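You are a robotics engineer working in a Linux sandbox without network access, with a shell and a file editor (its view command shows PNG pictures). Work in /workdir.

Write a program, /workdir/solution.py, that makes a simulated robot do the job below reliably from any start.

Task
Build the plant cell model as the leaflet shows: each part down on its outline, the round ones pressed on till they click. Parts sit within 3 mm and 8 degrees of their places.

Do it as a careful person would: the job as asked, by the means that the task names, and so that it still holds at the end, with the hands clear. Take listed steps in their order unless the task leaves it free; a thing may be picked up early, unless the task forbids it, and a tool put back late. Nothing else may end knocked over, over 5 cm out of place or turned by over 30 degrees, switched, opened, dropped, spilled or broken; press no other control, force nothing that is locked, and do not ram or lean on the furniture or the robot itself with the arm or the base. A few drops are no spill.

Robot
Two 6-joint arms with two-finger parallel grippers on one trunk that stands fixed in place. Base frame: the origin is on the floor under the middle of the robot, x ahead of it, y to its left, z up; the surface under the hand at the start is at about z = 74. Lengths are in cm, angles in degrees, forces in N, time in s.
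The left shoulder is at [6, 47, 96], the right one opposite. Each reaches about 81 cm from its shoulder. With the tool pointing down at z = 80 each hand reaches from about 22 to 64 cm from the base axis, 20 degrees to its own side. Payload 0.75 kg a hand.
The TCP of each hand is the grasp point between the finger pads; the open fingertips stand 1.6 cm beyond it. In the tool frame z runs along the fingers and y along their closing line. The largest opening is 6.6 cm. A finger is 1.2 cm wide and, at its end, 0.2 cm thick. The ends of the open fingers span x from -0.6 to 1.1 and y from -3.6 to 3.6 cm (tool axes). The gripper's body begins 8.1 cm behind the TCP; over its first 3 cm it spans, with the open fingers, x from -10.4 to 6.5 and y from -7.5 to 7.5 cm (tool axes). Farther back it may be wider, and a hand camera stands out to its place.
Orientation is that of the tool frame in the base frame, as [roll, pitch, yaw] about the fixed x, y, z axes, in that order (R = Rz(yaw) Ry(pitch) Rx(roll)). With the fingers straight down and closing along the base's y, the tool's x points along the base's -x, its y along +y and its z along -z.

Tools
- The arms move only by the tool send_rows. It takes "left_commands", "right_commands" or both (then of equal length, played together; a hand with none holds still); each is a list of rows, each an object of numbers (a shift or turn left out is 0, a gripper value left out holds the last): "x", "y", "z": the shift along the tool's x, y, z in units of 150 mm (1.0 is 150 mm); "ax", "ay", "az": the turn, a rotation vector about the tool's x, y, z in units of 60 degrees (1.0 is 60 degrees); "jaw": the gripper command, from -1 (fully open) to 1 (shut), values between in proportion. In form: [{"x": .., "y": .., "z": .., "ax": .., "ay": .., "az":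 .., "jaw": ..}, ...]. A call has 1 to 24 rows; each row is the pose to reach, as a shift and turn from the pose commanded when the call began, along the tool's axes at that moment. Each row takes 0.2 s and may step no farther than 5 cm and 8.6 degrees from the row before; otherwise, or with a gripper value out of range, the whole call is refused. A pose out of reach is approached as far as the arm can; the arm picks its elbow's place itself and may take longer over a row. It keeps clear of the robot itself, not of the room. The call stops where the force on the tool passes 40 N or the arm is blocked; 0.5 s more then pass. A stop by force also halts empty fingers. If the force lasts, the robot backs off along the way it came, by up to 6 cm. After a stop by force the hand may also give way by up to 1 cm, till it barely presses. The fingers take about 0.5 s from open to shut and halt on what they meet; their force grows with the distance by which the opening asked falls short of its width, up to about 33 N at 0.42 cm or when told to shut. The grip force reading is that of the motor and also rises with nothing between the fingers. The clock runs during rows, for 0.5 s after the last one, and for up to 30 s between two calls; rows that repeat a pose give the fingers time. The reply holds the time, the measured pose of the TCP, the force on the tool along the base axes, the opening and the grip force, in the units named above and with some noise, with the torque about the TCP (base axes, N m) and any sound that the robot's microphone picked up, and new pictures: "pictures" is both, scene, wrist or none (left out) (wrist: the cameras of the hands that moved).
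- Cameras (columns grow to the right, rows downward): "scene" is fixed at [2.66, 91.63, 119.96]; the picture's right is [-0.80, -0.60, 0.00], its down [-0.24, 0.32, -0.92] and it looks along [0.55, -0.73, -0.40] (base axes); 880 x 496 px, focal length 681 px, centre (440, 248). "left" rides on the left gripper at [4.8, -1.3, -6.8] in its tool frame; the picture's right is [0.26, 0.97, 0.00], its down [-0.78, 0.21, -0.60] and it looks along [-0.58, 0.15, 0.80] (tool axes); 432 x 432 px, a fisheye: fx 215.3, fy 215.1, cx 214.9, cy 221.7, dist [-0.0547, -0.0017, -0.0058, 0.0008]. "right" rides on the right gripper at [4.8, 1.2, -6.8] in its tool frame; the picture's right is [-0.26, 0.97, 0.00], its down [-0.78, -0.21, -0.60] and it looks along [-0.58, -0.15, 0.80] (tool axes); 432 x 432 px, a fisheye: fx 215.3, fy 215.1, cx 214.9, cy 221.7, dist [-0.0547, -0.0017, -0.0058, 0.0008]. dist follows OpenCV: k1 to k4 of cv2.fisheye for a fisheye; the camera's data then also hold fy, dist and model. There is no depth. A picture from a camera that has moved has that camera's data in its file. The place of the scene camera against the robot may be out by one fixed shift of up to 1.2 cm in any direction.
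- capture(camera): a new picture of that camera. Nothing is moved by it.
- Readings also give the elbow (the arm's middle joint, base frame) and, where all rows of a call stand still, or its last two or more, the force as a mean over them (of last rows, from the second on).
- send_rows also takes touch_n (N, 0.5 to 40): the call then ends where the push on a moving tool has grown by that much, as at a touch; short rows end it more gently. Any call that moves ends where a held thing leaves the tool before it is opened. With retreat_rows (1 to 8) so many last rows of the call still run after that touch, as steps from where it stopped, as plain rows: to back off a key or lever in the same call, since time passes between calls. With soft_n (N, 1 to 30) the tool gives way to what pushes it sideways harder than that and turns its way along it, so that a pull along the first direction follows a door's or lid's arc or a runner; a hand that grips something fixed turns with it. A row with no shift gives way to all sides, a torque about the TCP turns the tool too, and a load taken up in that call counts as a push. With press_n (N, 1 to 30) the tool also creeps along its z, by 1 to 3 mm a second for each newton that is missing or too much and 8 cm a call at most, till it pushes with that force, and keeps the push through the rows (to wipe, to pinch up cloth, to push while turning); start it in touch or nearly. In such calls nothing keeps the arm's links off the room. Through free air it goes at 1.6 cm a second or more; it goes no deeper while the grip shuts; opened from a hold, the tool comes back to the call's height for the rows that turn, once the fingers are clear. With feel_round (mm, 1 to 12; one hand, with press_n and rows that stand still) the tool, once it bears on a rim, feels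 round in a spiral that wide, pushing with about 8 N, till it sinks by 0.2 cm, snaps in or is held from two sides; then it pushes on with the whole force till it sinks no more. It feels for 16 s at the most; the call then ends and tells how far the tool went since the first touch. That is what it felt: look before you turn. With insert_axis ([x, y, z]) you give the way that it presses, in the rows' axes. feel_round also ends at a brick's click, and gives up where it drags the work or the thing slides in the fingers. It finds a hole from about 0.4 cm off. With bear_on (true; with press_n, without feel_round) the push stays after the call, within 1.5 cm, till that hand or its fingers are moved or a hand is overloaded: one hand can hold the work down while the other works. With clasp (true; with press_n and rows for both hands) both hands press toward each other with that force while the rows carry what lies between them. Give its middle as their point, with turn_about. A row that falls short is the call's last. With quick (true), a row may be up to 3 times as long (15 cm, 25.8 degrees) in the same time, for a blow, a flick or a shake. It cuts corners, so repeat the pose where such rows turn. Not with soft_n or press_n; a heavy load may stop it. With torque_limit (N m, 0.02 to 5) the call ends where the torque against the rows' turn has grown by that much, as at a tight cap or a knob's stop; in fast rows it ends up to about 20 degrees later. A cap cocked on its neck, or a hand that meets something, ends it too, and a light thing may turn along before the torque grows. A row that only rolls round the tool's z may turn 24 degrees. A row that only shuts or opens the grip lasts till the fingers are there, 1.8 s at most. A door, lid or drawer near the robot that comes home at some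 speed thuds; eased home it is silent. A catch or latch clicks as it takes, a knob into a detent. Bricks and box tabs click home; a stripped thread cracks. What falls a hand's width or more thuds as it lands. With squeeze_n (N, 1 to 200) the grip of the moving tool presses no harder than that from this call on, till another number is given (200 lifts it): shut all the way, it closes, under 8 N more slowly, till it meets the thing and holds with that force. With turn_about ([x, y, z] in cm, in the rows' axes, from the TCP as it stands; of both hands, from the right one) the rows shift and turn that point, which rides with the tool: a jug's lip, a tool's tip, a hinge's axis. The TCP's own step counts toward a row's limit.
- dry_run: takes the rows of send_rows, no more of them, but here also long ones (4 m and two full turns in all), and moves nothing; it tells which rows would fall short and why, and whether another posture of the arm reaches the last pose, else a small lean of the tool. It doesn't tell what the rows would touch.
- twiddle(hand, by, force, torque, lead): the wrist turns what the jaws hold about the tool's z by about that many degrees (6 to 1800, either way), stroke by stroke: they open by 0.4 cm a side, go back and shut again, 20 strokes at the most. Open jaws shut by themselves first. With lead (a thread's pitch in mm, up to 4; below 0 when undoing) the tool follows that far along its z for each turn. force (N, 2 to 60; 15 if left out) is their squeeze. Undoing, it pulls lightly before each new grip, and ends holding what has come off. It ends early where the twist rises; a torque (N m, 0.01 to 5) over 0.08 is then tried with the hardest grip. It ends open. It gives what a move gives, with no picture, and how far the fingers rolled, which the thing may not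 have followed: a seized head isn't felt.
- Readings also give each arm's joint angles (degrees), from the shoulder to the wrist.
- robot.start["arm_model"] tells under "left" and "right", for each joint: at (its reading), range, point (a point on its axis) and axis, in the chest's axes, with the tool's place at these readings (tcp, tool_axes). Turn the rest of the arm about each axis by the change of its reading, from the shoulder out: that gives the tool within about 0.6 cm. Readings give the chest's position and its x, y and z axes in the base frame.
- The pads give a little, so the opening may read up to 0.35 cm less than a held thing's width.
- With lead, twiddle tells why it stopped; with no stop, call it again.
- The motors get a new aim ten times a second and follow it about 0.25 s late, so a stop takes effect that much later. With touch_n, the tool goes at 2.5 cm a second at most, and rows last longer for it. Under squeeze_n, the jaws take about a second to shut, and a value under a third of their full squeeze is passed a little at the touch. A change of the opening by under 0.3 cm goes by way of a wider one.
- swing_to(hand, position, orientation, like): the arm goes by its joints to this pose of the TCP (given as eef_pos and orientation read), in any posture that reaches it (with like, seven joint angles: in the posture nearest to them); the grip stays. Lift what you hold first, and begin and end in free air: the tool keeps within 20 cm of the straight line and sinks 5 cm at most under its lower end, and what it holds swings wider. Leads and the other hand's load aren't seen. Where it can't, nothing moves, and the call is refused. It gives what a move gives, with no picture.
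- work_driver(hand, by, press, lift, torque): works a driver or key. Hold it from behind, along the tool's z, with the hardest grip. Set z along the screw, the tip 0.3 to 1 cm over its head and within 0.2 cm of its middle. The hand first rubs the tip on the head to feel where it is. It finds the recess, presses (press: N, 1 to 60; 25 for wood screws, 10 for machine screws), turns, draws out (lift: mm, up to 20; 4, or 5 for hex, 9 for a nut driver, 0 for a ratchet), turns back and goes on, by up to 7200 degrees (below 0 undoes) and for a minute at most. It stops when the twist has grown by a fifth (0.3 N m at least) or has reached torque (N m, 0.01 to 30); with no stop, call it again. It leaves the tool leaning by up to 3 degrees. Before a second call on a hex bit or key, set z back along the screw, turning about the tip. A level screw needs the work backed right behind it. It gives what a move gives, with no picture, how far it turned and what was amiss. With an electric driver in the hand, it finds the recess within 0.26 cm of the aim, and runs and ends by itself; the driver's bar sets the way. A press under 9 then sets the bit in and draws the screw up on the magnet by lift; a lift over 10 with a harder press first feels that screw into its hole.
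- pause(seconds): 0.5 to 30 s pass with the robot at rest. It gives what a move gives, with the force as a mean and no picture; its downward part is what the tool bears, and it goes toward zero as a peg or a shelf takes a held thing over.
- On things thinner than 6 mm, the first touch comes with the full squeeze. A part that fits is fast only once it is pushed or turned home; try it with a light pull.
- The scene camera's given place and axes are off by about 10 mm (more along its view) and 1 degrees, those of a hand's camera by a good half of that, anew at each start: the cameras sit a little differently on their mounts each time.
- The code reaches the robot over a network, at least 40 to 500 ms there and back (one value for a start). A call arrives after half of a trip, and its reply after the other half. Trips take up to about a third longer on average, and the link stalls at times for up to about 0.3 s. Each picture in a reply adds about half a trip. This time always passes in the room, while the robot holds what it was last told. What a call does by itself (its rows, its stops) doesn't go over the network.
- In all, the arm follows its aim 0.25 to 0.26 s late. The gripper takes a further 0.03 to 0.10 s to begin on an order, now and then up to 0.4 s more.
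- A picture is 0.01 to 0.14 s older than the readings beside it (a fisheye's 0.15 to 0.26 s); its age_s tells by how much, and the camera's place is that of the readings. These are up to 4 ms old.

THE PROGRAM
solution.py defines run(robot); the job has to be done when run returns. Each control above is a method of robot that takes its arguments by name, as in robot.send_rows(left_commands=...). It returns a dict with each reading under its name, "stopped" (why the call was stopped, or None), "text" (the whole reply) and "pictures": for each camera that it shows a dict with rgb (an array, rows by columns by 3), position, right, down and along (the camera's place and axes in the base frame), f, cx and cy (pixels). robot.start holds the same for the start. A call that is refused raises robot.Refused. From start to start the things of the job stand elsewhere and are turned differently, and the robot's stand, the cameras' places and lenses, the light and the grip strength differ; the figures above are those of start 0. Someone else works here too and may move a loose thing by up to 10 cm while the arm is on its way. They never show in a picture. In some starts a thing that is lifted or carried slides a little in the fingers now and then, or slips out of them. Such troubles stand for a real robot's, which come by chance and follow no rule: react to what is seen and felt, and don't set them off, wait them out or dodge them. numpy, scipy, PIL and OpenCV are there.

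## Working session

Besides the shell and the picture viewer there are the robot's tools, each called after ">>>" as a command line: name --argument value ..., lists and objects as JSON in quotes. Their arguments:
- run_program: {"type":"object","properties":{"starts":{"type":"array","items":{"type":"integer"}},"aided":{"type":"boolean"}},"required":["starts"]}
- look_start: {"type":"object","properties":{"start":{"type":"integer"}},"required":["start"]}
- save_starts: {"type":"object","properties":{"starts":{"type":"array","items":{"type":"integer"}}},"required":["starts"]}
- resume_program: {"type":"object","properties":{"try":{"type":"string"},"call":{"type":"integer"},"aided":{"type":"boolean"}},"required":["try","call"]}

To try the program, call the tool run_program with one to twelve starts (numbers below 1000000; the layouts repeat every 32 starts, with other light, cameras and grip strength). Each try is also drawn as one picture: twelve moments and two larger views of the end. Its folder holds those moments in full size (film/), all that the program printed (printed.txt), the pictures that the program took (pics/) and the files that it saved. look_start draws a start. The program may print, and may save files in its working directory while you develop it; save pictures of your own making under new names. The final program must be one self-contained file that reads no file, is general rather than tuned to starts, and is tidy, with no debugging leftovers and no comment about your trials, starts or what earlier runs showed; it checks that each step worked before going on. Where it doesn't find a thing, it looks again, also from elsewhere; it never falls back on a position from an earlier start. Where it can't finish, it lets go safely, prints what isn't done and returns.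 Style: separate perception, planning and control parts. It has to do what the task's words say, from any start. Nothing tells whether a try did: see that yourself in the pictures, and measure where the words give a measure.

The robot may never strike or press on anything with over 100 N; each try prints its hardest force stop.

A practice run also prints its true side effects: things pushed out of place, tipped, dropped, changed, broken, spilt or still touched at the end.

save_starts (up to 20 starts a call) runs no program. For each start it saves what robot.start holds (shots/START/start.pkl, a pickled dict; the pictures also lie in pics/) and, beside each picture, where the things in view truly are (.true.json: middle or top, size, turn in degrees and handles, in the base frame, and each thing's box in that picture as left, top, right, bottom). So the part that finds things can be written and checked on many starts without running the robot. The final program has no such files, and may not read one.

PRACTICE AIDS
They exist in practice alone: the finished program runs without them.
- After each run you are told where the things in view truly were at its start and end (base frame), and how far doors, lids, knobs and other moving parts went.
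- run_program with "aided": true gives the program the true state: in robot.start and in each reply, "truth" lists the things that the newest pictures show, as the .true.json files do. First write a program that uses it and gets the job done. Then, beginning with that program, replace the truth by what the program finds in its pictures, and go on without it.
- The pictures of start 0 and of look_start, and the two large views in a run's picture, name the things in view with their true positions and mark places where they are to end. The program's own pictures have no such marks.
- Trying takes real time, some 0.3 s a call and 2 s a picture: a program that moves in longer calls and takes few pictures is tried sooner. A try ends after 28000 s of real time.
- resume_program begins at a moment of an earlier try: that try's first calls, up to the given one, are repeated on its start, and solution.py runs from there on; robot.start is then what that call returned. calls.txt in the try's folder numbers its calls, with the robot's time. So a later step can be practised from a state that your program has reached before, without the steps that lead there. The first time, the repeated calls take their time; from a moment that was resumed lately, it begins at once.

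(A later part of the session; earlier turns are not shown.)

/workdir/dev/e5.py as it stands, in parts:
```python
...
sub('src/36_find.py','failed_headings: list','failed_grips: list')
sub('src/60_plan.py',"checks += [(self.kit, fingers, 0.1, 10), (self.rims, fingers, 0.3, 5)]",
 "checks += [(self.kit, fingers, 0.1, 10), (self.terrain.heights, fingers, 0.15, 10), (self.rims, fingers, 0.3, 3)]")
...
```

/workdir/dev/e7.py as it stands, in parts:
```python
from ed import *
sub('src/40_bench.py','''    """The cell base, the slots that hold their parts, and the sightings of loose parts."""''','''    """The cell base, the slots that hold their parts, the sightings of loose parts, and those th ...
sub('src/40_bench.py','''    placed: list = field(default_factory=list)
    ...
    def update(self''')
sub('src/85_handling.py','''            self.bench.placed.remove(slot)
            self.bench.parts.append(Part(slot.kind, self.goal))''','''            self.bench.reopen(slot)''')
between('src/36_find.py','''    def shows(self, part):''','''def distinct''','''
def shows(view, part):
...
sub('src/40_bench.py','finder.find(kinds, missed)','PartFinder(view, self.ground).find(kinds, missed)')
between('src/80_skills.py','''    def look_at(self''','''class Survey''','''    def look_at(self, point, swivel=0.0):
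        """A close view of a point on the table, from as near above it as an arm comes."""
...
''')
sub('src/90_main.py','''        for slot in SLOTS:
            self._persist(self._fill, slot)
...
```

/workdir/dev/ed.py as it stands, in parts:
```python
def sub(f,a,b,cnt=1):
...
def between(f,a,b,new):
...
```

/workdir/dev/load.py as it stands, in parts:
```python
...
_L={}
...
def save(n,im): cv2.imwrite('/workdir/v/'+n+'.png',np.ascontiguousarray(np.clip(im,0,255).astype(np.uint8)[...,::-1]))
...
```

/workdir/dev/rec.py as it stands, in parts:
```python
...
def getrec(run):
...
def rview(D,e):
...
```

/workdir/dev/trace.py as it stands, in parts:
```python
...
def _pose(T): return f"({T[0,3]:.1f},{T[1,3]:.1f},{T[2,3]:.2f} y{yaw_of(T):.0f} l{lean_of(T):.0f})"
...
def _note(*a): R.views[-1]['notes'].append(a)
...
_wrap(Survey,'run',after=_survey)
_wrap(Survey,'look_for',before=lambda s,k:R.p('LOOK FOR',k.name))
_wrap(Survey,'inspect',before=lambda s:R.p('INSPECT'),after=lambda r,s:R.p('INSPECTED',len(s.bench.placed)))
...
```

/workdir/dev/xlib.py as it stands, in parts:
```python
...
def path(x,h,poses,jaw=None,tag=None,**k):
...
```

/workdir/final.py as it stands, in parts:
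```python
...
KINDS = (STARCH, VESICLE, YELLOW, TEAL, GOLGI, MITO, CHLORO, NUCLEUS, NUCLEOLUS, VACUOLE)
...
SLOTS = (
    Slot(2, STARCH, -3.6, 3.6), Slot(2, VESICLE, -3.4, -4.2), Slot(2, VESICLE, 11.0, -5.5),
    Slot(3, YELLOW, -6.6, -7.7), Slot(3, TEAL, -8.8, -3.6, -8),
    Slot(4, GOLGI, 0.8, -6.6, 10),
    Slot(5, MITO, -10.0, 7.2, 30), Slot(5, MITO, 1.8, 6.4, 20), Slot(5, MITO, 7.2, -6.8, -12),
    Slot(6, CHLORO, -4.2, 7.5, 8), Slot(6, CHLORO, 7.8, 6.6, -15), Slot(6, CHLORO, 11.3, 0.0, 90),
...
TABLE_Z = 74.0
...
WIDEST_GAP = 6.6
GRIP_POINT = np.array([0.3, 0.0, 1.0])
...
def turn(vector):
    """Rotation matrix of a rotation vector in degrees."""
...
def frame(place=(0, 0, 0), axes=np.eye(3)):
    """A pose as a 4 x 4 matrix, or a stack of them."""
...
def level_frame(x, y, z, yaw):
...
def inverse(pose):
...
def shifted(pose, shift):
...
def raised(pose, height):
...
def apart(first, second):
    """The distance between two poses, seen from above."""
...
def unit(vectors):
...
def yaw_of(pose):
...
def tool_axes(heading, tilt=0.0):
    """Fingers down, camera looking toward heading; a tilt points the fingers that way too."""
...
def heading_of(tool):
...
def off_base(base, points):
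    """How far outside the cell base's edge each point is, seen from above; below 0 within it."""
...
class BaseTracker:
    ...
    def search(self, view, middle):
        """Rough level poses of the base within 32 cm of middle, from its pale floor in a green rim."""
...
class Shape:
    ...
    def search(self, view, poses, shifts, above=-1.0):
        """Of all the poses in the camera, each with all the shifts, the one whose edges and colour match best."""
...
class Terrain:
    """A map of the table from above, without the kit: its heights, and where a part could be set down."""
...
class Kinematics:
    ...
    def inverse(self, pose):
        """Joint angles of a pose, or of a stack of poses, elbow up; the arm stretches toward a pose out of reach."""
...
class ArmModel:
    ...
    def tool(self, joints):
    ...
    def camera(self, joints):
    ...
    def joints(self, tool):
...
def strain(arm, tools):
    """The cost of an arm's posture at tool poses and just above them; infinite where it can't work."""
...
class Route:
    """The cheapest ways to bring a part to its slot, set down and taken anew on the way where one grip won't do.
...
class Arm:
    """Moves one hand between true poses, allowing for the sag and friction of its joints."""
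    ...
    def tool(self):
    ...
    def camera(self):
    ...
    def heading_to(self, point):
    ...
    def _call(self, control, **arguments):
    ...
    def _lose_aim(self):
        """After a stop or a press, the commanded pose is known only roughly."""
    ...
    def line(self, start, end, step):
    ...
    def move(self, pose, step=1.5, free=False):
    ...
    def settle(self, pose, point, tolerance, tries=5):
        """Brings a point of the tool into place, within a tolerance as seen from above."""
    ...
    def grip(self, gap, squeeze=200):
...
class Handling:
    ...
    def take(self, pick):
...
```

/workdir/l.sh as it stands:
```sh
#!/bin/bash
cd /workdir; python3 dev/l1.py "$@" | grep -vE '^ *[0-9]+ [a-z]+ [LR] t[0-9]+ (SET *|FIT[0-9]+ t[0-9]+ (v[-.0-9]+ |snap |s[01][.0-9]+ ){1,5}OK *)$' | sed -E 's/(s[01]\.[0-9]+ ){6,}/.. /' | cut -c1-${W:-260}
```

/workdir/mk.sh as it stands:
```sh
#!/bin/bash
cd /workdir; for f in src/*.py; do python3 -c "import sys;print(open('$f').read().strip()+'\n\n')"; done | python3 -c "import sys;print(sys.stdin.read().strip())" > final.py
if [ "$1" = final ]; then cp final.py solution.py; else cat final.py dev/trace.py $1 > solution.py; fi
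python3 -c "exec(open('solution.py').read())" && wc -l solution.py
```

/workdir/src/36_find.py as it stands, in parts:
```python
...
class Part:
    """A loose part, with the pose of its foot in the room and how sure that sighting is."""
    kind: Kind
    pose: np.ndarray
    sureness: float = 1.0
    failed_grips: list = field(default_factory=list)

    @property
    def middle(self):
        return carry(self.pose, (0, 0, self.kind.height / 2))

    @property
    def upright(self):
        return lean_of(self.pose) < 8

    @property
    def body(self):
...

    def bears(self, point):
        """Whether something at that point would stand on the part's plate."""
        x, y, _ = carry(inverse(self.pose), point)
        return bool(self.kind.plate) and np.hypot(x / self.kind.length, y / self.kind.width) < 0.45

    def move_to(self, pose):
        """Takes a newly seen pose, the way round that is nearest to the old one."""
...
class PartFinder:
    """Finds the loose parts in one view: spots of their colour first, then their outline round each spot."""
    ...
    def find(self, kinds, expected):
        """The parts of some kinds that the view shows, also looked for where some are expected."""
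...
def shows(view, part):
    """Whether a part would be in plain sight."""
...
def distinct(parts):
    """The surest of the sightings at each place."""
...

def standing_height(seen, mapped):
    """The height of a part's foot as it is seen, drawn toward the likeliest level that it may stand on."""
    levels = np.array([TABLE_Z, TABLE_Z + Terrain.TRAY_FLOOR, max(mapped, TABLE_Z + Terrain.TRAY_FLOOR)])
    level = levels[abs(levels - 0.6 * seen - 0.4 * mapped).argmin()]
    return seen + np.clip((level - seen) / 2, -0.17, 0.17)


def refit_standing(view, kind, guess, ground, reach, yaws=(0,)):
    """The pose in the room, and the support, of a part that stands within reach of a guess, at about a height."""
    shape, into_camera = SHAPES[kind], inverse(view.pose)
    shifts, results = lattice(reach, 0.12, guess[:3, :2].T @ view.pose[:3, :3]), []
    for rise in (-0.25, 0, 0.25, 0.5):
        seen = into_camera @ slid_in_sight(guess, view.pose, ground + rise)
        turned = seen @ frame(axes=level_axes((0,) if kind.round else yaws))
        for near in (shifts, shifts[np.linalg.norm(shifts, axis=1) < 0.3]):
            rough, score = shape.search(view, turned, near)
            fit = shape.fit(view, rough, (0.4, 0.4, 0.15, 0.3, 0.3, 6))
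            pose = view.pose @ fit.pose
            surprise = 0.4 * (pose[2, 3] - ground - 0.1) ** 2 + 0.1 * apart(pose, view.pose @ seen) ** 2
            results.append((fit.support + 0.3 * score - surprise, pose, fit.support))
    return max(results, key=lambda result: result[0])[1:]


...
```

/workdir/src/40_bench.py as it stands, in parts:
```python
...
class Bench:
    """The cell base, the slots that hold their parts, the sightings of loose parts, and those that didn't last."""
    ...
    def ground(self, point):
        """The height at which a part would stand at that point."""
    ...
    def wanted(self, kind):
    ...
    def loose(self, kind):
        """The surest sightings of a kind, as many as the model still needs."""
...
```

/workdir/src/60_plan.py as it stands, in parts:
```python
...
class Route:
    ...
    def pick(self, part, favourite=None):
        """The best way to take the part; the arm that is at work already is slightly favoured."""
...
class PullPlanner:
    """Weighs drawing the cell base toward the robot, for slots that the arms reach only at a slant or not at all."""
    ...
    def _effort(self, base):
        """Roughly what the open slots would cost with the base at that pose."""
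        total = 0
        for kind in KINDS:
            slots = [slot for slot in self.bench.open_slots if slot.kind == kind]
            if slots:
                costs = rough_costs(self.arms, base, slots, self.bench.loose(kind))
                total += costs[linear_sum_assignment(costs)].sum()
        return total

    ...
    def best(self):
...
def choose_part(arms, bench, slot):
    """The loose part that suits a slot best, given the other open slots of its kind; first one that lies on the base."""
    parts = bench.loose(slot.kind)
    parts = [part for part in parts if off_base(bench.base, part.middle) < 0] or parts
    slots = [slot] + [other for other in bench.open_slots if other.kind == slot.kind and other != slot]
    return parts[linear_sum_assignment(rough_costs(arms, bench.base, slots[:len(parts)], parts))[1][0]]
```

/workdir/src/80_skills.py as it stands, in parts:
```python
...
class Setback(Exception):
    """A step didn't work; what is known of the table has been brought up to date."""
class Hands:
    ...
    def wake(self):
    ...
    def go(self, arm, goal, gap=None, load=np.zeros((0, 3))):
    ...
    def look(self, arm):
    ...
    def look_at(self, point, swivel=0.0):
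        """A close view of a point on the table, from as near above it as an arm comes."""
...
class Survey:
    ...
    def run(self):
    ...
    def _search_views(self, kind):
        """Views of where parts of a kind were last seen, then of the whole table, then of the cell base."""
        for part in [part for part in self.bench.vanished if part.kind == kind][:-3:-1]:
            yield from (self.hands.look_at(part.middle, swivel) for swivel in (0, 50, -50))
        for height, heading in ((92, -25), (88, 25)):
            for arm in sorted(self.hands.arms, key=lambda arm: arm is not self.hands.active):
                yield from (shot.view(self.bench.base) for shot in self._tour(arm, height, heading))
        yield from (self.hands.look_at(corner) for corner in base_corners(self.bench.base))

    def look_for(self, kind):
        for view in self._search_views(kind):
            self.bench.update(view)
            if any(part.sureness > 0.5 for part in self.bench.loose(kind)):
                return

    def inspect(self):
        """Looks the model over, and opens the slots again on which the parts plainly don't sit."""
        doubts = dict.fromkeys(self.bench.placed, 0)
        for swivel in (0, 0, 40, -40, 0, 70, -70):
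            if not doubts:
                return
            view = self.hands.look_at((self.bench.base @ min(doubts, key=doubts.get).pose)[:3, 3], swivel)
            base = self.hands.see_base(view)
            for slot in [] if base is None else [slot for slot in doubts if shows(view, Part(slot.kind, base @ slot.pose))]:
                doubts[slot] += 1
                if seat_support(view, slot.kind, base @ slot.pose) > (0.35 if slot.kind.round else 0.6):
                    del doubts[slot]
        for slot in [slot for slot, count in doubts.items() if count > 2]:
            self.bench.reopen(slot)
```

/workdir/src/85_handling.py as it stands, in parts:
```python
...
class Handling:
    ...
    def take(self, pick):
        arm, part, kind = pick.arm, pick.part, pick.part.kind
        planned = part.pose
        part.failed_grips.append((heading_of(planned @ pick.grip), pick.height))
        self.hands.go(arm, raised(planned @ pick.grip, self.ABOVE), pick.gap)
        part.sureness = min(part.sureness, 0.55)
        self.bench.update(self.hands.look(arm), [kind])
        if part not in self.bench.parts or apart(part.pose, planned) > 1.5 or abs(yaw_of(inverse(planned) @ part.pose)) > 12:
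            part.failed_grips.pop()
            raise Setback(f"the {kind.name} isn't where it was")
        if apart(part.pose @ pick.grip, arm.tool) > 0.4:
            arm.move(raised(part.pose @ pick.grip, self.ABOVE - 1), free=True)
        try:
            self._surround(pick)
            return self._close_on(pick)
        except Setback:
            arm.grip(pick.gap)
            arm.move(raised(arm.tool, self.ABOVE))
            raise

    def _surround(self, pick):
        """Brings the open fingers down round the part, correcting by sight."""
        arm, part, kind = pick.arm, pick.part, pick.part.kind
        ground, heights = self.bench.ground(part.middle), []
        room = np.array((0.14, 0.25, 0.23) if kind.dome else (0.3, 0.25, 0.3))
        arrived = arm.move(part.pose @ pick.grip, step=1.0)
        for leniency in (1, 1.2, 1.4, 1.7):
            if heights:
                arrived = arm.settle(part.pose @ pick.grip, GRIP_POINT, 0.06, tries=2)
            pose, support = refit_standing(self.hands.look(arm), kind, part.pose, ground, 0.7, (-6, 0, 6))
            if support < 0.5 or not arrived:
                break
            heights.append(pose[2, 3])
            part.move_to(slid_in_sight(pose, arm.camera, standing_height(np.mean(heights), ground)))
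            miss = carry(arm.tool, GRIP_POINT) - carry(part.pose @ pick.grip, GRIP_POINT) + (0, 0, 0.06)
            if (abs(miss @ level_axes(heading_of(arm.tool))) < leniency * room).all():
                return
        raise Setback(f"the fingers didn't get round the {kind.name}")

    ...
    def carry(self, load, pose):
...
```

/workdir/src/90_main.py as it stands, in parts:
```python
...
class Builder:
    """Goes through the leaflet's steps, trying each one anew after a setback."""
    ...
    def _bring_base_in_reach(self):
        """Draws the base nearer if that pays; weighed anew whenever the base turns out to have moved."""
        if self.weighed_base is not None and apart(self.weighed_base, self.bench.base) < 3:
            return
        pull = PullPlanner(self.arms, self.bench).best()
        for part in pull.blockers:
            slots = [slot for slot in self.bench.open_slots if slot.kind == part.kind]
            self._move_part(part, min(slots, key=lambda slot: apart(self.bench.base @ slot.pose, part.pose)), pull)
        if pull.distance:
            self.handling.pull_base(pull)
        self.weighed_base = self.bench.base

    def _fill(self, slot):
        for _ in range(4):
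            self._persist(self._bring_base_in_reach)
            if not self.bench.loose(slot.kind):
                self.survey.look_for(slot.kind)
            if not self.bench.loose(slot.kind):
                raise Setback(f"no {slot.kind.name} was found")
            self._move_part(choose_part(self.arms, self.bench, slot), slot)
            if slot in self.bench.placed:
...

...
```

```bash
cd /workdir/dev && cat > c11.py <<'E'
from show import *
import re
def vec(l): return np.array([float(x) for x in re.search(r'\[(.*?)\]',l).group(1).split()])
rows=[]
for g in sorted(glob.glob('/workdir/runs/01[3-9]_*')+glob.glob('/workdir/runs/02*')):
    if not os.path.exists(g+'/log.txt') or 'log.txt' and g[-9:-6]=='': continue
    L=open(g+'/log.txt').read().split('\n'); cur=None
    for i,l in enumerate(L):
        w=l[10:].split()
        if not w: continue
        if w[0]=='FIT': cur=dict(run=g.split('/')[-1],slot=int(w[1]),tilt=float(w[3][1:]),tries=[],fin=None,n=l[:4]); fresh=True
        elif cur and w[0]=='sight': 
            fresh=True
            if cur['tries'] and cur['tries'][-1][1]: cur['fin']=vec(l)
        elif cur and w[0]=='lower' and w[1]=='1':
            if fresh: cur['tries'].append([vec(l),False])
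            fresh=False
        elif cur and w[0]=='lower': cur['tries'][-1][1]=True
        elif cur and w[0]=='OK':
            m=re.search(r'slot\[(.*?)\]',l); cur['true']=m and np.array([float(x) for x in m.group(1).split()]); rows.append(cur); cur=None
pickle.dump(rows,open('fits.pkl','wb'))
for nm,sel in (('flat',lambda r:not SLOTS[r['slot']].kind.round),('round',lambda r:SLOTS[r['slot']].kind.round)):
  for lo,hi in((0,5),(5,15),(15,22),(22,60)):
    R=[r for r in rows if sel(r) and lo<=r['tilt']<hi and r['run'][:3]>='015']
    print(nm,lo,hi,len(R),'tries',np.bincount([len(r['tries']) for r in R]))
T=[(t[0],t[1],r) for r in rows if not SLOTS[r['slot']].kind.round and r['run'][:3]>='015' for t in r['tries']]
im=np.full((500,1000,3),255,np.uint8)
for o,sel in((0,lambda r:r['tilt']<12),(500,lambda r:r['tilt']>=12)):
    for k in range(-3,4): cv2.line(im,(o+250+k*75,0),(o+250+k*75,500),(220,220,220)); cv2.line(im,(o,250+k*75),(o+500,250+k*75),(220,220,220))
    for v,ok,r in T:
        if sel(r): cv2.circle(im,(int(o+250+750*v[0]),int(250-750*v[1])),4,(0,160,0) if ok else (255,0,0),-1)
save('r',im)
for r in rows:
    if r['run'][:3]>='015' and len(r['tries'])>2: print(r['run'],r['n'],r['slot'],r['tilt'],*[t[0] for t in r['tries']],'fin',None if r['fin'] is None else r['fin'][:3])
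E
python3 c11.py
```

```text
flat 0 5 28 tries [ 0 21  5  2]
flat 5 15 24 tries [ 0 18  3  2  1]
flat 15 22 14 tries [ 0 11  0  0  2  1]
flat 22 60 9 tries [0 4 2 1 2]
round 0 5 15 tries [ 0 13  2]
round 5 15 9 tries [0 8 1]
round 15 22 8 tries [0 6 2]
round 22 60 6 tries [0 2 3 0 1]
015_start35  201 4 0.0 [-0.1   0.05  0.92] [-0.16  0.12  0.92] [ 0.06 -0.04  0.22] fin [0.01 0.05 0.14]
015_start35  257 5 10.0 [0.02 0.12 0.49] [-0.03 -0.    0.54] [-0.03  0.1   0.2 ] fin [-0.02 -0.06  0.03]
015_start35  420 10 30.0 [0.02 0.02 0.54] [0.   0.06 0.53] [ 0.03 -0.08  0.33] fin [-0.04 -0.11 -0.04]
015_start35  469 11 20.0 [-0.02  0.02  0.58] [ 0.06 -0.    0.61] [0.03 0.   0.47] [-0.08  0.03  0.62] [ 0.14 -0.04  0.38] fin [ 0.1  -0.04 -0.  ]
015_start40  237 6 20.0 [ 0.04 -0.02  0.48] [-0.01 -0.03  0.51] [ 0.01 -0.04  0.5 ] [ 0.04 -0.05  0.22] fin [ 0.11 -0.03 -0.12]
015_start40  380 9 10.0 [0.12 0.07 0.57] [-0.01  0.06  0.49] [-0.02 -0.1   0.24] fin [-0.02  0.02 -0.01]
015_start42  161 3 0.0 [-0.07 -0.05  0.56] [-0.   -0.05  0.53] [ 0.01 -0.03  0.52] fin [ 0.   -0.   -0.02]
015_start43  280 7 25.0 [-0.09  0.03  0.43] [-0.07 -0.01  0.41] [-0.06  0.02  0.42] [-0.04  0.03  0.37] fin [-0.08 -0.01 -0.11]
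015_start44  360 10 25.0 [-0.04  0.09  0.54] [-0.06  0.06  0.54] [0.03 0.13 0.4 ] [0.07 0.07 0.66] fin None
015_start44  486 14 20.0 [ 0.16 -0.04  0.62] [ 0.07 -0.07  0.73] [-0.   -0.    0.66] [0.03 0.1  0.49] fin [ 0.03 -0.1   0.25]
015_start47  102 0 25.0 [-0.05 -0.04  0.6 ] [0.06 0.02 0.72] [0.25 0.01 0.93] [-0.07 -0.05  0.47] fin None
015_start47  253 5 10.0 [-0.11  0.    0.7 ] [ 0.11 -0.13  0.65] [-0.22  0.13  0.67] [ 0.05 -0.07  0.37] fin [0.01 0.08 0.1 ]
```

```bash
cd /workdir/dev && cat > t9.py <<'E'
from rec import *
import glob,multiprocessing as mp,re
def job(r):
    D=getrec(r); out=[]
    T=[(int(l[:4]),[k for k in KINDS if k.name in l][0],[float(x) for x in re.search(r'\((.*?) y',l).group(1).split(',')]) for l in open(f'/workdir/runs/{r}/log.txt') if ' TAKE ' in l]
    for e in D['views']:
        if e['by'][0]!='take': continue
        n,k,p=[t for t in T if t[0]<e['n']][-1]; v=rview(D,e); b=Bench(e['base'])
        g=min((74,74.6,76),key=lambda z:abs(z-p[2]))
        F=[x for x in PartFinder(v,lambda q:g).find([k],[Part(k,frame(p))]) if apart(x.pose,frame(p))<2]
        out.append((F[0].sureness if F else 0,f"{r[:3]}_{r[9:]}:{e['n']} {k.name[:8]}"))
    return out
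with mp.Pool(2) as p: A=sorted(sum(p.map(job,[g.split('/')[-1] for g in sorted(glob.glob('/workdir/runs/01[45]_*'))]),[]))
print(len(A),np.percentile([a[0] for a in A],[10,25,50])); print(*[f'{a:.2f} {b}' for a,b in A if a<.62],sep='; ')
E
time python3 t9.py
```

```text
306 [0.76 0.88 0.94]
0.00 014_12:146 vesicle; 0.00 015_34:57 starch g; 0.00 015_40:514 nucleolu; 0.00 015_47:437 mitochon; 0.00 015_47:440 mitochon; 0.00 015_47:446 mitochon; 0.00 015_47:452 mitochon; 0.00 015_47:458 mitochon; 0.00 015_47:464 mitochon; 0.00 015_47:470 mitochon; 0.00 015_47:58 mitochon; 0.39 014_11:237 mitochon; 0.43 014_11:244 mitochon; 0.51 015_38:192 teal ret; 0.53 014_11:252 mitochon; 0.54 014_13:331 nucleus; 0.56 014_8:412 chloropl; 0.56 015_34:400 nucleus; 0.58 015_38:98 starch g; 0.59 015_43:419 nucleus; 0.59 015_35:563 vacuole; 0.60 015_47:428 mitochon
real	3m10.833s
user	4m33.104s
sys	0m13.114s
```

```bash
cd /workdir/dev && python3 --version && cat > e8.py <<'E'
from ed import *
between('src/36_find.py','def standing_height(','def refit_standing','''def drawn_to_height(pose, camera, height):
    """A sighting moved part of the way to a height, along the line of sight, in which it is least sure."""
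    sight = unit(raised(pose, 1)[:3, 3] - camera[:3, 3])
    return shifted(pose, sight * sight[2] * np.clip(height - pose[2, 3], -0.35, 0.35) / (sight[2] ** 2 + 0.6))


def standing_level(seen, mapped):
    """The likeliest level for a part to stand on, from its height as seen and the map's."""
    levels = np.array([TABLE_Z, TABLE_Z + Terrain.TRAY_FLOOR, max(mapped, TABLE_Z + Terrain.TRAY_FLOOR)])
    return levels[abs(levels - 0.6 * seen - 0.4 * mapped).argmin()]


''')
between('src/85_handling.py','''        ground, heights = self.bench''','''            miss = carry(arm.tool''','''        ground = self.bench.ground(part.middle)
        room = np.array((0.14, 0.25, 0.23) if kind.dome else (0.3, 0.25, 0.3))
        arrived = arm.move(part.pose @ pick.grip, step=1.0)
        for attempt, leniency in enumerate((1, 1.2, 1.4, 1.7)):
            if attempt:
                arrived = arm.settle(part.pose @ pick.grip, GRIP_POINT, 0.06, tries=2)
            pose, support = refit_standing(self.hands.look(arm), kind, part.pose, ground, 0.7, (-6, 0, 6))
            if support < 0.5:
                part.sureness = 0.4
            if support < 0.5 or not arrived:
                break
            part.move_to(drawn_to_height(pose, arm.camera, part.pose[2, 3] if attempt else standing_level(pose[2, 3], ground)))
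''')
between('src/85_handling.py','''        part.sureness = min(part.sureness, 0.55)''','''        if apart(part.pose @ pick.grip''','''        if not self.bench.confirm(part, self.hands.look(arm)):
            raise Setback(f"the {kind.name} wasn't seen where it was")
        if apart(part.pose, planned) > 1.5 or abs(yaw_of(inverse(planned) @ part.pose)) > 12:
            part.failed_grips.pop()
            raise Setback(f"the {kind.name} has moved")
''')
between('src/40_bench.py','''    @property
    def loose_parts''',None,'''    def sure(self, kind):
        return [part for part in self.loose(kind) if part.sureness > 0.5]

    @property
    def loose_parts(self):
        return [part for kind in KINDS for part in self.loose(kind)]

    def reopen(self, slot):
        """Counts a slot's part as loose again."""
        self.placed.remove(slot)
        self.parts.append(Part(slot.kind, self.base @ slot.pose))

    def update(self, view, kinds=KINDS, aim=None):
        """Takes in what a view shows of the loose parts, and doubts those that it should show and doesn't."""
        kinds = [kind for kind in kinds if self.wanted(kind)]
        missed = [part for part in self.parts if part is aim or (part.kind in kinds and shows(view, part))]
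        for seen in PartFinder(view, self.ground).find(kinds, missed):
            if seen.among(self.placed_parts, 1):
                continue
            part = seen.among(self.parts, 2)
            if not part:
                seen.failed_grips = (seen.among(self.vanished, 2) or seen).failed_grips
                self.parts.append(seen)
                continue
            if seen.sureness > part.sureness - 0.25 or part in missed:
                part.move_to(seen.pose)
            part.sureness = min(max(part.sureness, seen.sureness) + 0.15 * min(part.sureness, seen.sureness), 1)
            missed = [other for other in missed if other is not part]
        for part in missed:
            part.sureness *= 0.5
        self.vanished += [part for part in missed if part.sureness < 0.3]
        self.parts = [part for part in distinct(self.parts) if part.sureness >= 0.3]

    def confirm(self, part, view):
        """Whether a view that is aimed at a part shows it about where it was."""
        part.sureness = min(part.sureness, 0.55)
        self.update(view, [part.kind], aim=part)
        return part in self.parts
''')
sub('src/36_find.py','''    def bears(self''','''    def among(self, parts, reach):
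        """The last of some parts that is of this one's kind and within reach of it, or None."""
        return next((part for part in parts[::-1] if part.kind == self.kind and apart(part.pose, self.pose) < reach), None)

    def bears(self''')
sub('src/80_skills.py','''        for part in [part for part in self.bench.vanished if part.kind == kind][:-3:-1]:''','''        unsure = [part for part in self.bench.vanished + self.bench.parts if part.kind == kind and part.sureness <= 0.5]
        for part in unsure[:-4:-1]:''')
between('src/80_skills.py','''    def look_for(self''','''    def inspect''','''    def look_for(self, kind, count):
        """Looks round until so many loose parts of a kind are surely known, or there is nowhere left to look."""
        views = self._search_views(kind)
        while len(self.bench.sure(kind)) < count and (view := next(views, None)):
            self.bench.update(view)

''')
sub('src/60_plan.py','''    parts = bench.loose(slot.kind)
    parts = [''','''    parts = bench.sure(slot.kind) or bench.loose(slot.kind)
    parts = [''')
sub('src/90_main.py','''            if not self.bench.loose(slot.kind):
                self.survey.look_for(slot.kind)
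''','''            self.survey.look_for(slot.kind, 1)
''')
sub('src/90_main.py','''        pull = PullPlanner(self.arms, self.bench).best()
''','''        for kind in KINDS:
            self.survey.look_for(kind, self.bench.wanted(kind))
        pull = PullPlanner(self.arms, self.bench).best()
''')
sub('dev/trace.py',"before=lambda s,k:R.p('LOOK FOR',k.name)","before=lambda s,k,c:len(s.bench.sure(k))<c and R.p('LOOK FOR',k.name)")
E
python3 e8.py && cd .. && ./mk.sh && cd dev && python3 t8.py | tail -2; grep -h -A11 ' base (' ../runs/015*/log.txt | grep -oE '\)0\.[0-6][0-9]' | sort | uniq -c | tr '\n' ' '
```

```text
Python 3.13.15
2413 solution.py
nucleus [66.78 32.8  73.99] left 0.8 0.8 6.6 -15 15 0.2
vacuole [ 55.98 -40.64  74.06] right 5.3 1.35 6.6 -17 25 0.3
      3 )0.30       2 )0.31       1 )0.33       1 )0.34       1 )0.36       1 )0.38       1 )0.39       1 )0.40       1 )0.41       1 )0.48       1 )0.59       1 )0.60 
```

```bash
cd /workdir && cat > dev/drop.py <<'E'
# ---- development only: my own drops, to see how parts land ----
RNG=None; DROP=None
_send0=Arm._send
def _send(s,steps,gap=None,**o):
    global DROP
    if DROP is not None and len(steps)>3:
        k=int(RNG.integers(2,len(steps))); w=DROP; DROP=None
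        rows=[dict(zip(("x","y","z","ax","ay","az"),(st/(15,15,15,60,60,60)).tolist())) for st in steps[:k+2]]
        for r in rows[k-1:]: r['jaw']=float(np.clip(1-2*(w+.6)/WIDEST_GAP,-1,1))
        s._call(s.robot.send_rows,**{s.side+'_commands':rows})
        R.p('DROPPED at',_pose(s.tool),'row',k,'of',len(steps))
        s.stopped='the thing has left the tool'; s._lose_aim(); return False
    return _send0(s,steps,gap,**o)
Arm._send=_send
E
cat > dev/dropstat.py <<'E'
def _build(s):
    global DROP,RNG,BLD
    BLD=s; RNG=np.random.default_rng(int(s.arms[0].joints.sum()*1000)%9999)
    s.hands.wake(); s.survey.run(); force=RNG.random()<.5; R.p('FORCE',force)
    for part in list(s.bench.loose_parts):
        try:
            slot=RNG.choice([x for x in SLOTS if x.kind==part.kind]); route=Route(s.arms,s.bench,slot,part); pick=route.pick(part,s.hands.active)
            if pick.cost>9: continue
            load=s.handling.take(pick); arm=load.arm
            if force:
                arm.move(raised(arm.tool,5))
                sp=route.spots; sp=sp[np.argsort(abs(np.linalg.norm(sp[:,:2]-arm.kinematics.shoulder[:2],axis=1)-42)+.2*np.linalg.norm(sp-arm.tool[:3,3],axis=1))[0]]
                h=arm.heading_to(sp); best=min(((strain(arm,T),i,T) for i,T in enumerate(frame(sp+(0,0,5.5),tool_axes(h+a,0)@turn(r)) for a in(-90,-45,0,45,90) for r in([(50,0,0),(-50,0,0)] if not part.kind.round else [(0,50,0),(0,-50,0),(50,0,0),(-50,0,0)]))))
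                s.hands.go(arm,frame(sp+(0,0,9),tool_axes(heading_of(best[2]),0))); arm.move(raised(best[2],3)); arm.move(best[2]); arm.grip(load.width+1.5); arm.move(raised(arm.tool,4))
            else:
                put=route.put(arm,load.held,True); DROP=load.width
                try: s.handling.carry(load,raised(put.pose,3.2))
                except Slipped: pass
                DROP=None; arm.grip(6.6)
            at=load.pose[:3,3]; s.bench.parts=[p for p in s.bench.parts if apart(p.pose,load.pose)>1]
            for sw in(0,60,-60):
                s.hands.look_at(np.r_[at[:2],75],sw)
                ts=[t for t in R.truth or [] if part.kind.name in t['name']]
                if ts:
                    t=min(ts,key=lambda t:np.linalg.norm(np.array(t['centre'][:2])-at[:2])); 
                    if sw==0: R.p('LANDED',part.kind.name,np.array(t['centre'])-(*at[:2],0),'tilt',t['tilt'],'onbase',off_base(s.bench.base,np.array(t['centre']))<0)
                    at=np.array(t['centre']); _note('landed',part.kind.name,t)
            s.bench.parts.append(Part(part.kind,level_frame(*at[:2],s.bench.ground(at),0)))
        except Setback as e: R.p('skip',e)
Builder.build=_build
E
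./mk.sh "dev/drop.py dev/dropstat.py"
```

```text
2457 solution.py
```

>>> run_program --starts '[64,65,67,68,69,71]' --aided true

```text
start 64: the program ran to its end; ended at 562 s after 260 calls; force stops 0; side effects: none; picture: runs/016_start64/film.png
truly, at the start (base frame, cm): cell base middle [56.8, 11.7, 75.3], turned -95.0 degrees; blue vacuole middle [51.5, -14.9, 75.9], turned 162.0 degrees; green chloroplast middle [37.8, -1.7, 74.9], turned -10.0 degrees; green chloroplast middle [37.9, 47.6, 74.9], turned 82.0 degrees; green chloroplast middle [32.6, -20.1, 74.9], turned -150.0 degrees; orange mitochondrion middle [34.9, 35.1, 74.9], turned -164.0 degrees; orange mitochondrion middle [44.7, -31.6, 74.9], turned 8.0 degrees; orange mitochondrion middle [76.1, 50.3, 74.9], turned -48.0 degrees; pink golgi body middle [41.7, -8.6, 74.9], turned 176.0 degrees; teal reticulum middle [56.0, 35.6, 75.5], turned -133.0 degrees; yellow reticulum middle [50.7, 49.9, 75.5], turned -93.0 degrees; purple nucleus middle [66.6, 35.6, 76.0], turned 31.0 degrees; red vesicle middle [58.5, 44.8, 75.5], turned -76.0 degrees; red vesicle middle [63.9, -9.3, 75.5], turned 47.0 degrees; white starch grain middle [39.6, -27.3, 75.0], turned -90.0 degrees; black nucleolus middle [76.8, 43.2, 74.8], turned -83.0 degrees
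truly, at the end (base frame, cm): cell base middle [56.8, 11.7, 75.3], turned -95.0 degrees; blue vacuole middle [51.9, -21.3, 75.9], turned -164.0 degrees; green chloroplast middle [37.8, -1.7, 74.9], turned -10.0 degrees; green chloroplast middle [37.9, 47.6, 74.9], turned 82.0 degrees; green chloroplast middle [32.6, -20.1, 74.9], turned -150.0 degrees; orange mitochondrion middle [42.7, 23.5, 74.8], turned -62.0 degrees; orange mitochondrion middle [44.7, -31.6, 74.9], turned 8.0 degrees; orange mitochondrion middle [76.1, 50.3, 74.9], turned -48.0 degrees; pink golgi body middle [40.6, -17.4, 75.3], turned -125.0 degrees; teal reticulum middle [39.3, 21.3, 75.1], turned 122.0 degrees; yellow reticulum middle [46.9, 42.0, 75.5], turned -139.0 degrees; purple nucleus middle [36.3, 32.9, 75.4], turned -66.0 degrees; red vesicle middle [47.9, 50.8, 75.4], turned 59.0 degrees; red vesicle middle [34.7, -12.5, 74.8], turned -29.0 degrees; white starch grain middle [39.4, -22.6, 75.0], turned -68.0 degrees; black nucleolus middle [47.8, 36.9, 75.4], turned -144.0 degrees
Not in place: starch grain, vesicle, vesicle, yellow reticulum, teal reticulum, golgi body, mitochondrion, mitochondrion, mitochondrion, chloroplast, chloroplast, chloroplast, nucleus, nucleolus, vacuole

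start 65: the program ran to its end; ended at 707 s after 273 calls; force stops 0; side effects: none; picture: runs/016_start65/film.png
truly, at the start (base frame, cm): cell base middle [51.0, 3.0, 75.3], turned -90.0 degrees; blue vacuole middle [60.9, -30.6, 75.9], turned 81.0 degrees; green chloroplast middle [34.5, -29.2, 74.9], turned -179.0 degrees; green chloroplast middle [56.6, 23.6, 75.5], turned 9.0 degrees; green chloroplast middle [36.0, -18.5, 74.9], turned 33.0 degrees; orange mitochondrion middle [31.2, -4.8, 74.9], turned 148.0 degrees; orange mitochondrion middle [41.1, -40.5, 74.9], turned 1.0 degrees; orange mitochondrion middle [49.9, 44.5, 74.9], turned 155.0 degrees; pink golgi body middle [47.6, -21.2, 75.5], turned 19.0 degrees; teal reticulum middle [27.2, 31.5, 74.9], turned -89.0 degrees; yellow reticulum middle [66.6, 47.8, 74.9], turned 65.0 degrees; purple nucleus middle [72.4, 32.5, 75.4], turned 89.0 degrees; red vesicle middle [36.9, 18.0, 74.9], turned -103.0 degrees; red vesicle middle [54.1, -33.0, 75.5], turned -137.0 degrees; white starch grain middle [64.3, -14.1, 75.0], turned -156.0 degrees; black nucleolus middle [56.9, 34.4, 75.4], turned 162.0 degrees
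truly, at the end (base frame, cm): cell base middle [51.0, 3.0, 75.3], turned -90.0 degrees; blue vacuole middle [59.2, -25.8, 75.9], turned -17.0 degrees; green chloroplast middle [34.5, -29.2, 74.9], turned -179.0 degrees; green chloroplast middle [56.6, 23.6, 75.5], turned 9.0 degrees; green chloroplast middle [36.0, -18.5, 74.9], turned 32.0 degrees; orange mitochondrion middle [34.7, -16.3, 74.8], turned 8.0 degrees; orange mitochondrion middle [44.1, -29.3, 75.4], turned 89.0 degrees; orange mitochondrion middle [49.9, 44.5, 74.9], turned 155.0 degrees; pink golgi body middle [29.3, -13.9, 74.9], turned 86.0 degrees; teal reticulum middle [32.2, 12.2, 74.9], turned -22.0 degrees; yellow reticulum middle [47.5, 38.2, 75.5], turned -164.0 degrees; purple nucleus middle [46.2, 27.4, 76.0], turned -84.0 degrees; red vesicle middle [39.6, 16.9, 74.9], turned 118.0 degrees; red vesicle middle [51.2, -28.3, 75.4], turned -75.0 degrees; white starch grain middle [49.0, -35.6, 75.6], turned 136.0 degrees; black nucleolus middle [42.3, 31.4, 75.5], turned 180.0 degrees
Not in place: starch grain, vesicle, vesicle, yellow reticulum, teal reticulum, golgi body, mitochondrion, mitochondrion, mitochondrion, chloroplast, chloroplast, chloroplast, nucleus, nucleolus, vacuole

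start 67: the program ran to its end; ended at 690 s after 305 calls; force stops 0; side effects: none; picture: runs/016_start67/film.png
truly, at the start (base frame, cm): cell base middle [42.5, 0.4, 75.3], turned -10.0 degrees; blue vacuole middle [51.9, -30.2, 75.9], turned -67.0 degrees; green chloroplast middle [44.1, -43.6, 74.9], turned -156.0 degrees; green chloroplast middle [41.2, 37.5, 75.5], turned -87.0 degrees; green chloroplast middle [58.0, -18.5, 75.5], turned -32.0 degrees; orange mitochondrion middle [63.8, 17.2, 74.9], turned -104.0 degrees; orange mitochondrion middle [42.3, -30.8, 75.5], turned 121.0 degrees; orange mitochondrion middle [34.4, 25.8, 74.9], turned 136.0 degrees; pink golgi body middle [65.1, -39.8, 74.9], turned 86.0 degrees; teal reticulum middle [45.2, 25.9, 75.5], turned -26.0 degrees; yellow reticulum middle [68.9, 31.8, 74.9], turned -77.0 degrees; purple nucleus middle [69.1, 41.9, 75.4], turned -18.0 degrees; red vesicle middle [52.5, 30.3, 75.5], turned -33.0 degrees; red vesicle middle [64.0, -12.4, 74.9], turned -62.0 degrees; white starch grain middle [36.6, -18.2, 75.0], turned 74.0 degrees; black nucleolus middle [55.8, 25.0, 75.4], turned -34.0 degrees
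truly, at the end (base frame, cm): cell base middle [42.5, 0.4, 75.3], turned -10.0 degrees; blue vacuole middle [51.8, -28.9, 75.9], turned -57.0 degrees; green chloroplast middle [43.8, -43.7, 74.9], turned -144.0 degrees; green chloroplast middle [41.2, 37.5, 75.5], turned -87.0 degrees; green chloroplast middle [50.9, -23.4, 75.5], turned -17.0 degrees; orange mitochondrion middle [63.8, 17.2, 74.9], turned -104.0 degrees; orange mitochondrion middle [46.0, -23.3, 75.5], turned 133.0 degrees; orange mitochondrion middle [34.3, 25.8, 74.9], turned 136.0 degrees; pink golgi body middle [62.7, -32.8, 75.9], turned 98.0 degrees; teal reticulum middle [45.2, 26.0, 75.5], turned -26.0 degrees; yellow reticulum middle [52.9, 7.6, 77.1], turned -20.0 degrees; purple nucleus middle [58.0, 19.3, 75.4], turned -43.0 degrees; red vesicle middle [41.4, 0.4, 76.9], turned -56.0 degrees; red vesicle middle [64.1, -12.4, 74.9], turned -62.0 degrees; white starch grain middle [36.7, -18.2, 75.0], turned 75.0 degrees; black nucleolus middle [53.9, 22.1, 75.8], turned -61.0 degrees
Not in place: starch grain, vesicle, vesicle, yellow reticulum, teal reticulum, golgi body, mitochondrion, mitochondrion, mitochondrion, chloroplast, chloroplast, chloroplast, nucleus, nucleolus, vacuole

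start 68: the program ran to its end; ended at 578 s after 284 calls; force stops 0; side effects: none; picture: runs/016_start68/film.png
truly, at the start (base frame, cm): cell base middle [51.0, -7.0, 75.3], turned -90.0 degrees; blue vacuole middle [61.0, -39.8, 75.9], turned -88.0 degrees; green chloroplast middle [31.4, -37.8, 74.9], turned -11.0 degrees; green chloroplast middle [51.9, 25.9, 75.5], turned 119.0 degrees; green chloroplast middle [35.0, -18.5, 74.9], turned -126.0 degrees; orange mitochondrion middle [33.6, 18.8, 74.9], turned -99.0 degrees; orange mitochondrion middle [29.5, -30.6, 74.9], turned -99.0 degrees; orange mitochondrion middle [44.6, 14.6, 75.5], turned 132.0 degrees; pink golgi body middle [40.7, -50.7, 74.9], turned 15.0 degrees; teal reticulum middle [43.3, 27.1, 75.5], turned -88.0 degrees; yellow reticulum middle [29.9, 11.5, 74.9], turned 53.0 degrees; purple nucleus middle [60.4, 24.7, 76.0], turned 126.0 degrees; red vesicle middle [48.2, 31.6, 75.5], turned -170.0 degrees; red vesicle middle [65.5, -22.0, 74.9], turned 92.0 degrees; white starch grain middle [52.4, -27.6, 75.6], turned -48.0 degrees; black nucleolus middle [47.1, 24.2, 75.4], turned 152.0 degrees
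truly, at the end (base frame, cm): cell base middle [51.0, -7.0, 75.3], turned -90.0 degrees; blue vacuole middle [54.1, -15.3, 77.3], turned -90.0 degrees; green chloroplast middle [36.4, -40.0, 74.9], turned -11.0 degrees; green chloroplast middle [51.6, 24.9, 75.5], turned 117.0 degrees; green chloroplast middle [38.3, -23.0, 75.0], turned -162.0 degrees; orange mitochondrion middle [33.6, 18.8, 74.9], turned -99.0 degrees; orange mitochondrion middle [42.1, -14.4, 76.8], turned -95.0 degrees; orange mitochondrion middle [44.6, 14.6, 75.5], turned 132.0 degrees; pink golgi body middle [51.1, -24.8, 75.6], turned 66.0 degrees; teal reticulum middle [49.8, 10.8, 74.9], turned 173.0 degrees; yellow reticulum middle [43.3, -0.4, 76.9], turned 90.0 degrees; purple nucleus middle [60.5, 23.5, 76.0], turned 125.0 degrees; red vesicle middle [47.4, 4.9, 76.8], turned 86.0 degrees; red vesicle middle [50.6, -19.9, 76.8], turned -176.0 degrees; white starch grain middle [52.6, -27.7, 75.6], turned -49.0 degrees; black nucleolus middle [46.9, 24.2, 75.4], turned 152.0 degrees
Not in place: starch grain, vesicle, vesicle, yellow reticulum, teal reticulum, golgi body, mitochondrion, mitochondrion, mitochondrion, chloroplast, chloroplast, chloroplast, nucleus, nucleolus, vacuole

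start 69: the program ran to its end; ended at 682 s after 313 calls; force stops 0; side effects: none; picture: runs/016_start69/film.png
truly, at the start (base frame, cm): cell base middle [45.2, 7.1, 75.3], turned -175.0 degrees; blue vacuole middle [53.0, -32.7, 75.9], turned 159.0 degrees; green chloroplast middle [34.0, -17.4, 74.9], turned -5.0 degrees; green chloroplast middle [42.6, 25.0, 75.5], turned 102.0 degrees; green chloroplast middle [60.4, -23.8, 75.5], turned 109.0 degrees; orange mitochondrion middle [34.7, 32.4, 74.9], turned 130.0 degrees; orange mitochondrion middle [34.7, -33.6, 74.9], turned -133.0 degrees; orange mitochondrion middle [68.7, 35.1, 74.9], turned -52.0 degrees; pink golgi body middle [35.1, -40.7, 74.9], turned 155.0 degrees; teal reticulum middle [37.2, 49.4, 74.9], turned 134.0 degrees; yellow reticulum middle [46.8, 25.9, 75.5], turned -102.0 degrees; purple nucleus middle [45.9, 39.7, 76.0], turned -101.0 degrees; red vesicle middle [64.0, 19.5, 74.9], turned 124.0 degrees; red vesicle middle [63.6, -12.0, 74.9], turned 8.0 degrees; white starch grain middle [63.4, -41.4, 75.0], turned -136.0 degrees; black nucleolus middle [47.4, 33.5, 75.4], turned -123.0 degrees
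truly, at the end (base frame, cm): cell base middle [45.2, 7.1, 75.3], turned -175.0 degrees; blue vacuole middle [53.0, -32.7, 75.9], turned 159.0 degrees; green chloroplast middle [37.7, -11.9, 75.0], turned 11.0 degrees; green chloroplast middle [40.2, 11.0, 76.9], turned 16.0 degrees; green chloroplast middle [58.0, -18.7, 75.5], turned 96.0 degrees; orange mitochondrion middle [34.6, 32.3, 74.9], turned 130.0 degrees; orange mitochondrion middle [44.1, -5.9, 74.9], turned -11.0 degrees; orange mitochondrion middle [68.7, 35.1, 74.9], turned -52.0 degrees; pink golgi body middle [37.3, -27.3, 74.9], turned -79.0 degrees; teal reticulum middle [39.5, 47.7, 74.9], turned 126.0 degrees; yellow reticulum middle [46.7, 28.3, 75.5], turned -175.0 degrees; purple nucleus middle [50.8, 23.9, 76.3], turned -144.0 degrees; red vesicle middle [62.8, 17.9, 74.9], turned 94.0 degrees; red vesicle middle [53.5, -0.4, 76.9], turned 20.0 degrees; white starch grain middle [60.7, -29.0, 75.7], turned 9.0 degrees; black nucleolus middle [49.6, 30.3, 75.4], turned -111.0 degrees
Not in place: starch grain, vesicle, vesicle, yellow reticulum, teal reticulum, golgi body, mitochondrion, mitochondrion, mitochondrion, chloroplast, chloroplast, chloroplast, nucleus, nucleolus, vacuole

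start 71: the program ran to its end; ended at 644 s after 313 calls; force stops 0; side effects: none; picture: runs/016_start71/film.png
truly, at the start (base frame, cm): cell base middle [51.4, 1.8, 75.3], turned -90.0 degrees; blue vacuole middle [60.3, -29.7, 75.9], turned 82.0 degrees; green chloroplast middle [32.3, 4.0, 74.9], turned 114.0 degrees; green chloroplast middle [59.1, 34.4, 75.5], turned 156.0 degrees; green chloroplast middle [31.0, -34.6, 74.9], turned -61.0 degrees; orange mitochondrion middle [49.2, 40.8, 75.5], turned -27.0 degrees; orange mitochondrion middle [40.9, -39.5, 74.9], turned 62.0 degrees; orange mitochondrion middle [25.0, 25.4, 74.9], turned 31.0 degrees; pink golgi body middle [31.5, -10.6, 74.9], turned 90.0 degrees; teal reticulum middle [42.8, 51.2, 74.9], turned -98.0 degrees; yellow reticulum middle [38.6, 43.5, 74.9], turned 86.0 degrees; purple nucleus middle [59.5, 28.5, 76.0], turned -90.0 degrees; red vesicle middle [37.3, 10.0, 74.9], turned -65.0 degrees; red vesicle middle [55.5, -16.7, 75.5], turned 97.0 degrees; white starch grain middle [68.6, -38.6, 75.0], turned -50.0 degrees; black nucleolus middle [45.5, 26.3, 75.4], turned -42.0 degrees
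truly, at the end (base frame, cm): cell base middle [51.4, 1.8, 75.3], turned -90.0 degrees; blue vacuole middle [51.1, -1.4, 77.3], turned 90.0 degrees; green chloroplast middle [43.5, 1.4, 77.0], turned 95.0 degrees; green chloroplast middle [58.8, 34.7, 75.5], turned 153.0 degrees; green chloroplast middle [48.1, -24.5, 75.5], turned -78.0 degrees; orange mitochondrion middle [49.2, 40.8, 75.5], turned -27.0 degrees; orange mitochondrion middle [42.5, -28.2, 75.5], turned 18.0 degrees; orange mitochondrion middle [25.0, 25.4, 74.9], turned 31.0 degrees; pink golgi body middle [27.2, -5.1, 74.9], turned 87.0 degrees; teal reticulum middle [49.6, 33.5, 75.5], turned 179.0 degrees; yellow reticulum middle [38.2, 43.6, 74.9], turned 86.0 degrees; purple nucleus middle [54.8, 24.6, 76.0], turned 154.0 degrees; red vesicle middle [45.2, 4.6, 76.8], turned -107.0 degrees; white starch grain middle [68.1, -36.7, 75.0], turned -53.0 degrees; black nucleolus middle [45.7, 26.2, 75.4], turned -41.0 degrees; parts board middle [52.0, 32.5, 74.5], turned -90.0 degrees
Not in place: starch grain, vesicle, vesicle, yellow reticulum, teal reticulum, golgi body, mitochondrion, mitochondrion, mitochondrion, chloroplast, chloroplast, chloroplast, nucleus, nucleolus, vacuole
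```

```bash
cd /workdir && for r in runs/016*; do echo "== $r $(grep -h FORCE $r/log.txt | cut -c11-)"; grep -hE 'LANDED|skip|Trace|Error' $r/log.txt | sed -E 's/^ *([0-9]+) +[0-9]+ LANDED ([a-z]{5})[a-z ]*\[ *([-0-9.]+) +([-0-9.]+) +[0-9. ]+\] tilt ([0-9]+) onbase (.).*/\1 \2 \3,\4 T\5 \6;/' | tr '\n' ' '; echo; grep -h ' ! ' $r/log.txt | cut -c11-110 | sort | uniq -c | head -5; done
```

```text
== runs/016_start64 FORCE True
67 starc 0.01,0.83 T0 F; 89 vesic 3.52,3.29 T90 F; 113 vesic 1.73,7.29 T90 F; 132 yello 0.24,-0.94 T0 F;  152  333 LANDED teal reticulum [ 1.05 -0.46 75.1 ] tilt 90 onbase False 173 golgi -0.29,-0.09 T90 F; 194 mitoc 0.14,-6.05 T90 F; 213 nucle -3.82,0.89 T0 F; 235 nucle 1.5,0.96 T0 F; 255 vacuo -0.35,-1.37 T0 F; 
== runs/016_start65 FORCE True
63 starc 5.02,-2.6 T0 F; 84 vesic 7.14,2.83 T90 F; 106 vesic 1.75,-5.06 T0 F; 127 yello 2.16,2.64 T90 F;  146  386 LANDED teal reticulum [-0.09 -3.52 74.9 ] tilt 180 onbase False 168 golgi -1.24,0.08 T0 F; 187 mitoc -0.09,0.47 T90 F; 207 mitoc 0.54,-4.95 T90 F; 228 nucle 1.25,-7.09 T161 F; 247 nucle -0.36,-3.62 T85 F; 268 vacuo -0.65,0.14 T0 F; 
== runs/016_start67 FORCE False
59 starc -1.97,-3.41 T0 F; 79 vesic 6.17,-3.82 T0 F; 102 vesic 2.85,3.41 T0 T; 131 yello 8.41,7.62 T162 T;  151  349 LANDED teal reticulum [-0.22  3.23 75.5 ] tilt 0 onbase False 171 golgi 1.07,-4.11 T90 F; 193 mitoc -2.69,-10.19 T0 F; 213 mitoc -0.59,1.23 T0 F;  221  511 skip the chloroplast wasn't seen where it was 238 chlor -0.59,-0.19 T0 F; 259 nucle 8.06,8.27 T0 F; 280 nucle 1.92,2.88 T0 F; 300 vacuo -0.62,-1.77 T0 F; 
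== runs/016_start68 FORCE False
58 starc -0.51,-4.79 T12 F; 78 vesic 3.46,-1.23 T90 T; 98 vesic -0.01,7.22 T90 T; 117 yello -0.12,0.31 T0 T;  137  294 LANDED teal reticulum [ 2.35  5.51 74.9 ] tilt 0 onbase False 157 golgi 3.63,-9.7 T18 F; 176 mitoc -1.82,-0.01 T90 T;  182  385 skip the chloroplast wasn't seen where it was 198 chlor -4.18,-7.3 T90 F; 218 chlor 7.36,10.63 T0 F; 237 nucle 2.89,12.95 T0 F; 256 nucle -1.1,1.4 T0 F; 279 vacuo 3.11,-4.75 T0 T; 
== runs/016_start69 FORCE False
61 starc 0.27,-14.86 T90 F; 86 vesic 10.36,-8.55 T0 T; 109 vesic 11.3,5.46 T151 F; 129 yello -3.3,8.44 T180 F;  148  338 LANDED teal reticulum [-2.97  2.48 74.9 ] tilt 0 onbase False 168 golgi -0.89,-4.55 T0 F; 187 mitoc -0.75,2.64 T0 F; 207 mitoc -0.71,1.51 T0 F; 227 chlor 6.08,-10.2 T0 F; 246 chlor 0.63,-1.96 T90 F; 267 chlor -0.16,6.07 T180 T; 286 nucle -4.38,7.95 T6 F; 308 nucle -2.11,3.65 T0 F; 
== runs/016_start71 FORCE False
66 starc 4.63,-7.43 T0 F; 87 vesic 1.13,-1.08 T0 F; 109 vesic -1.38,-0.68 T90 T; 128 yello 0.53,-0.18 T0 F;  148  318 LANDED teal reticulum [ 0.02  5.96 75.5 ] tilt 0 onbase False 167 golgi -17.2,-6.25 T0 F; 188 mitoc 1.1,-5.33 T0 F; 208 chlor -5.11,-7.28 T0 F; 228 chlor -11.35,5.47 T90 T; 249 chlor 3.15,6.21 T0 F; 268 nucle 2.15,13.95 T161 F; 287 nucle -3.37,6.3 T0 F; 308 vacuo 0.64,-0.07 T0 T; 
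```

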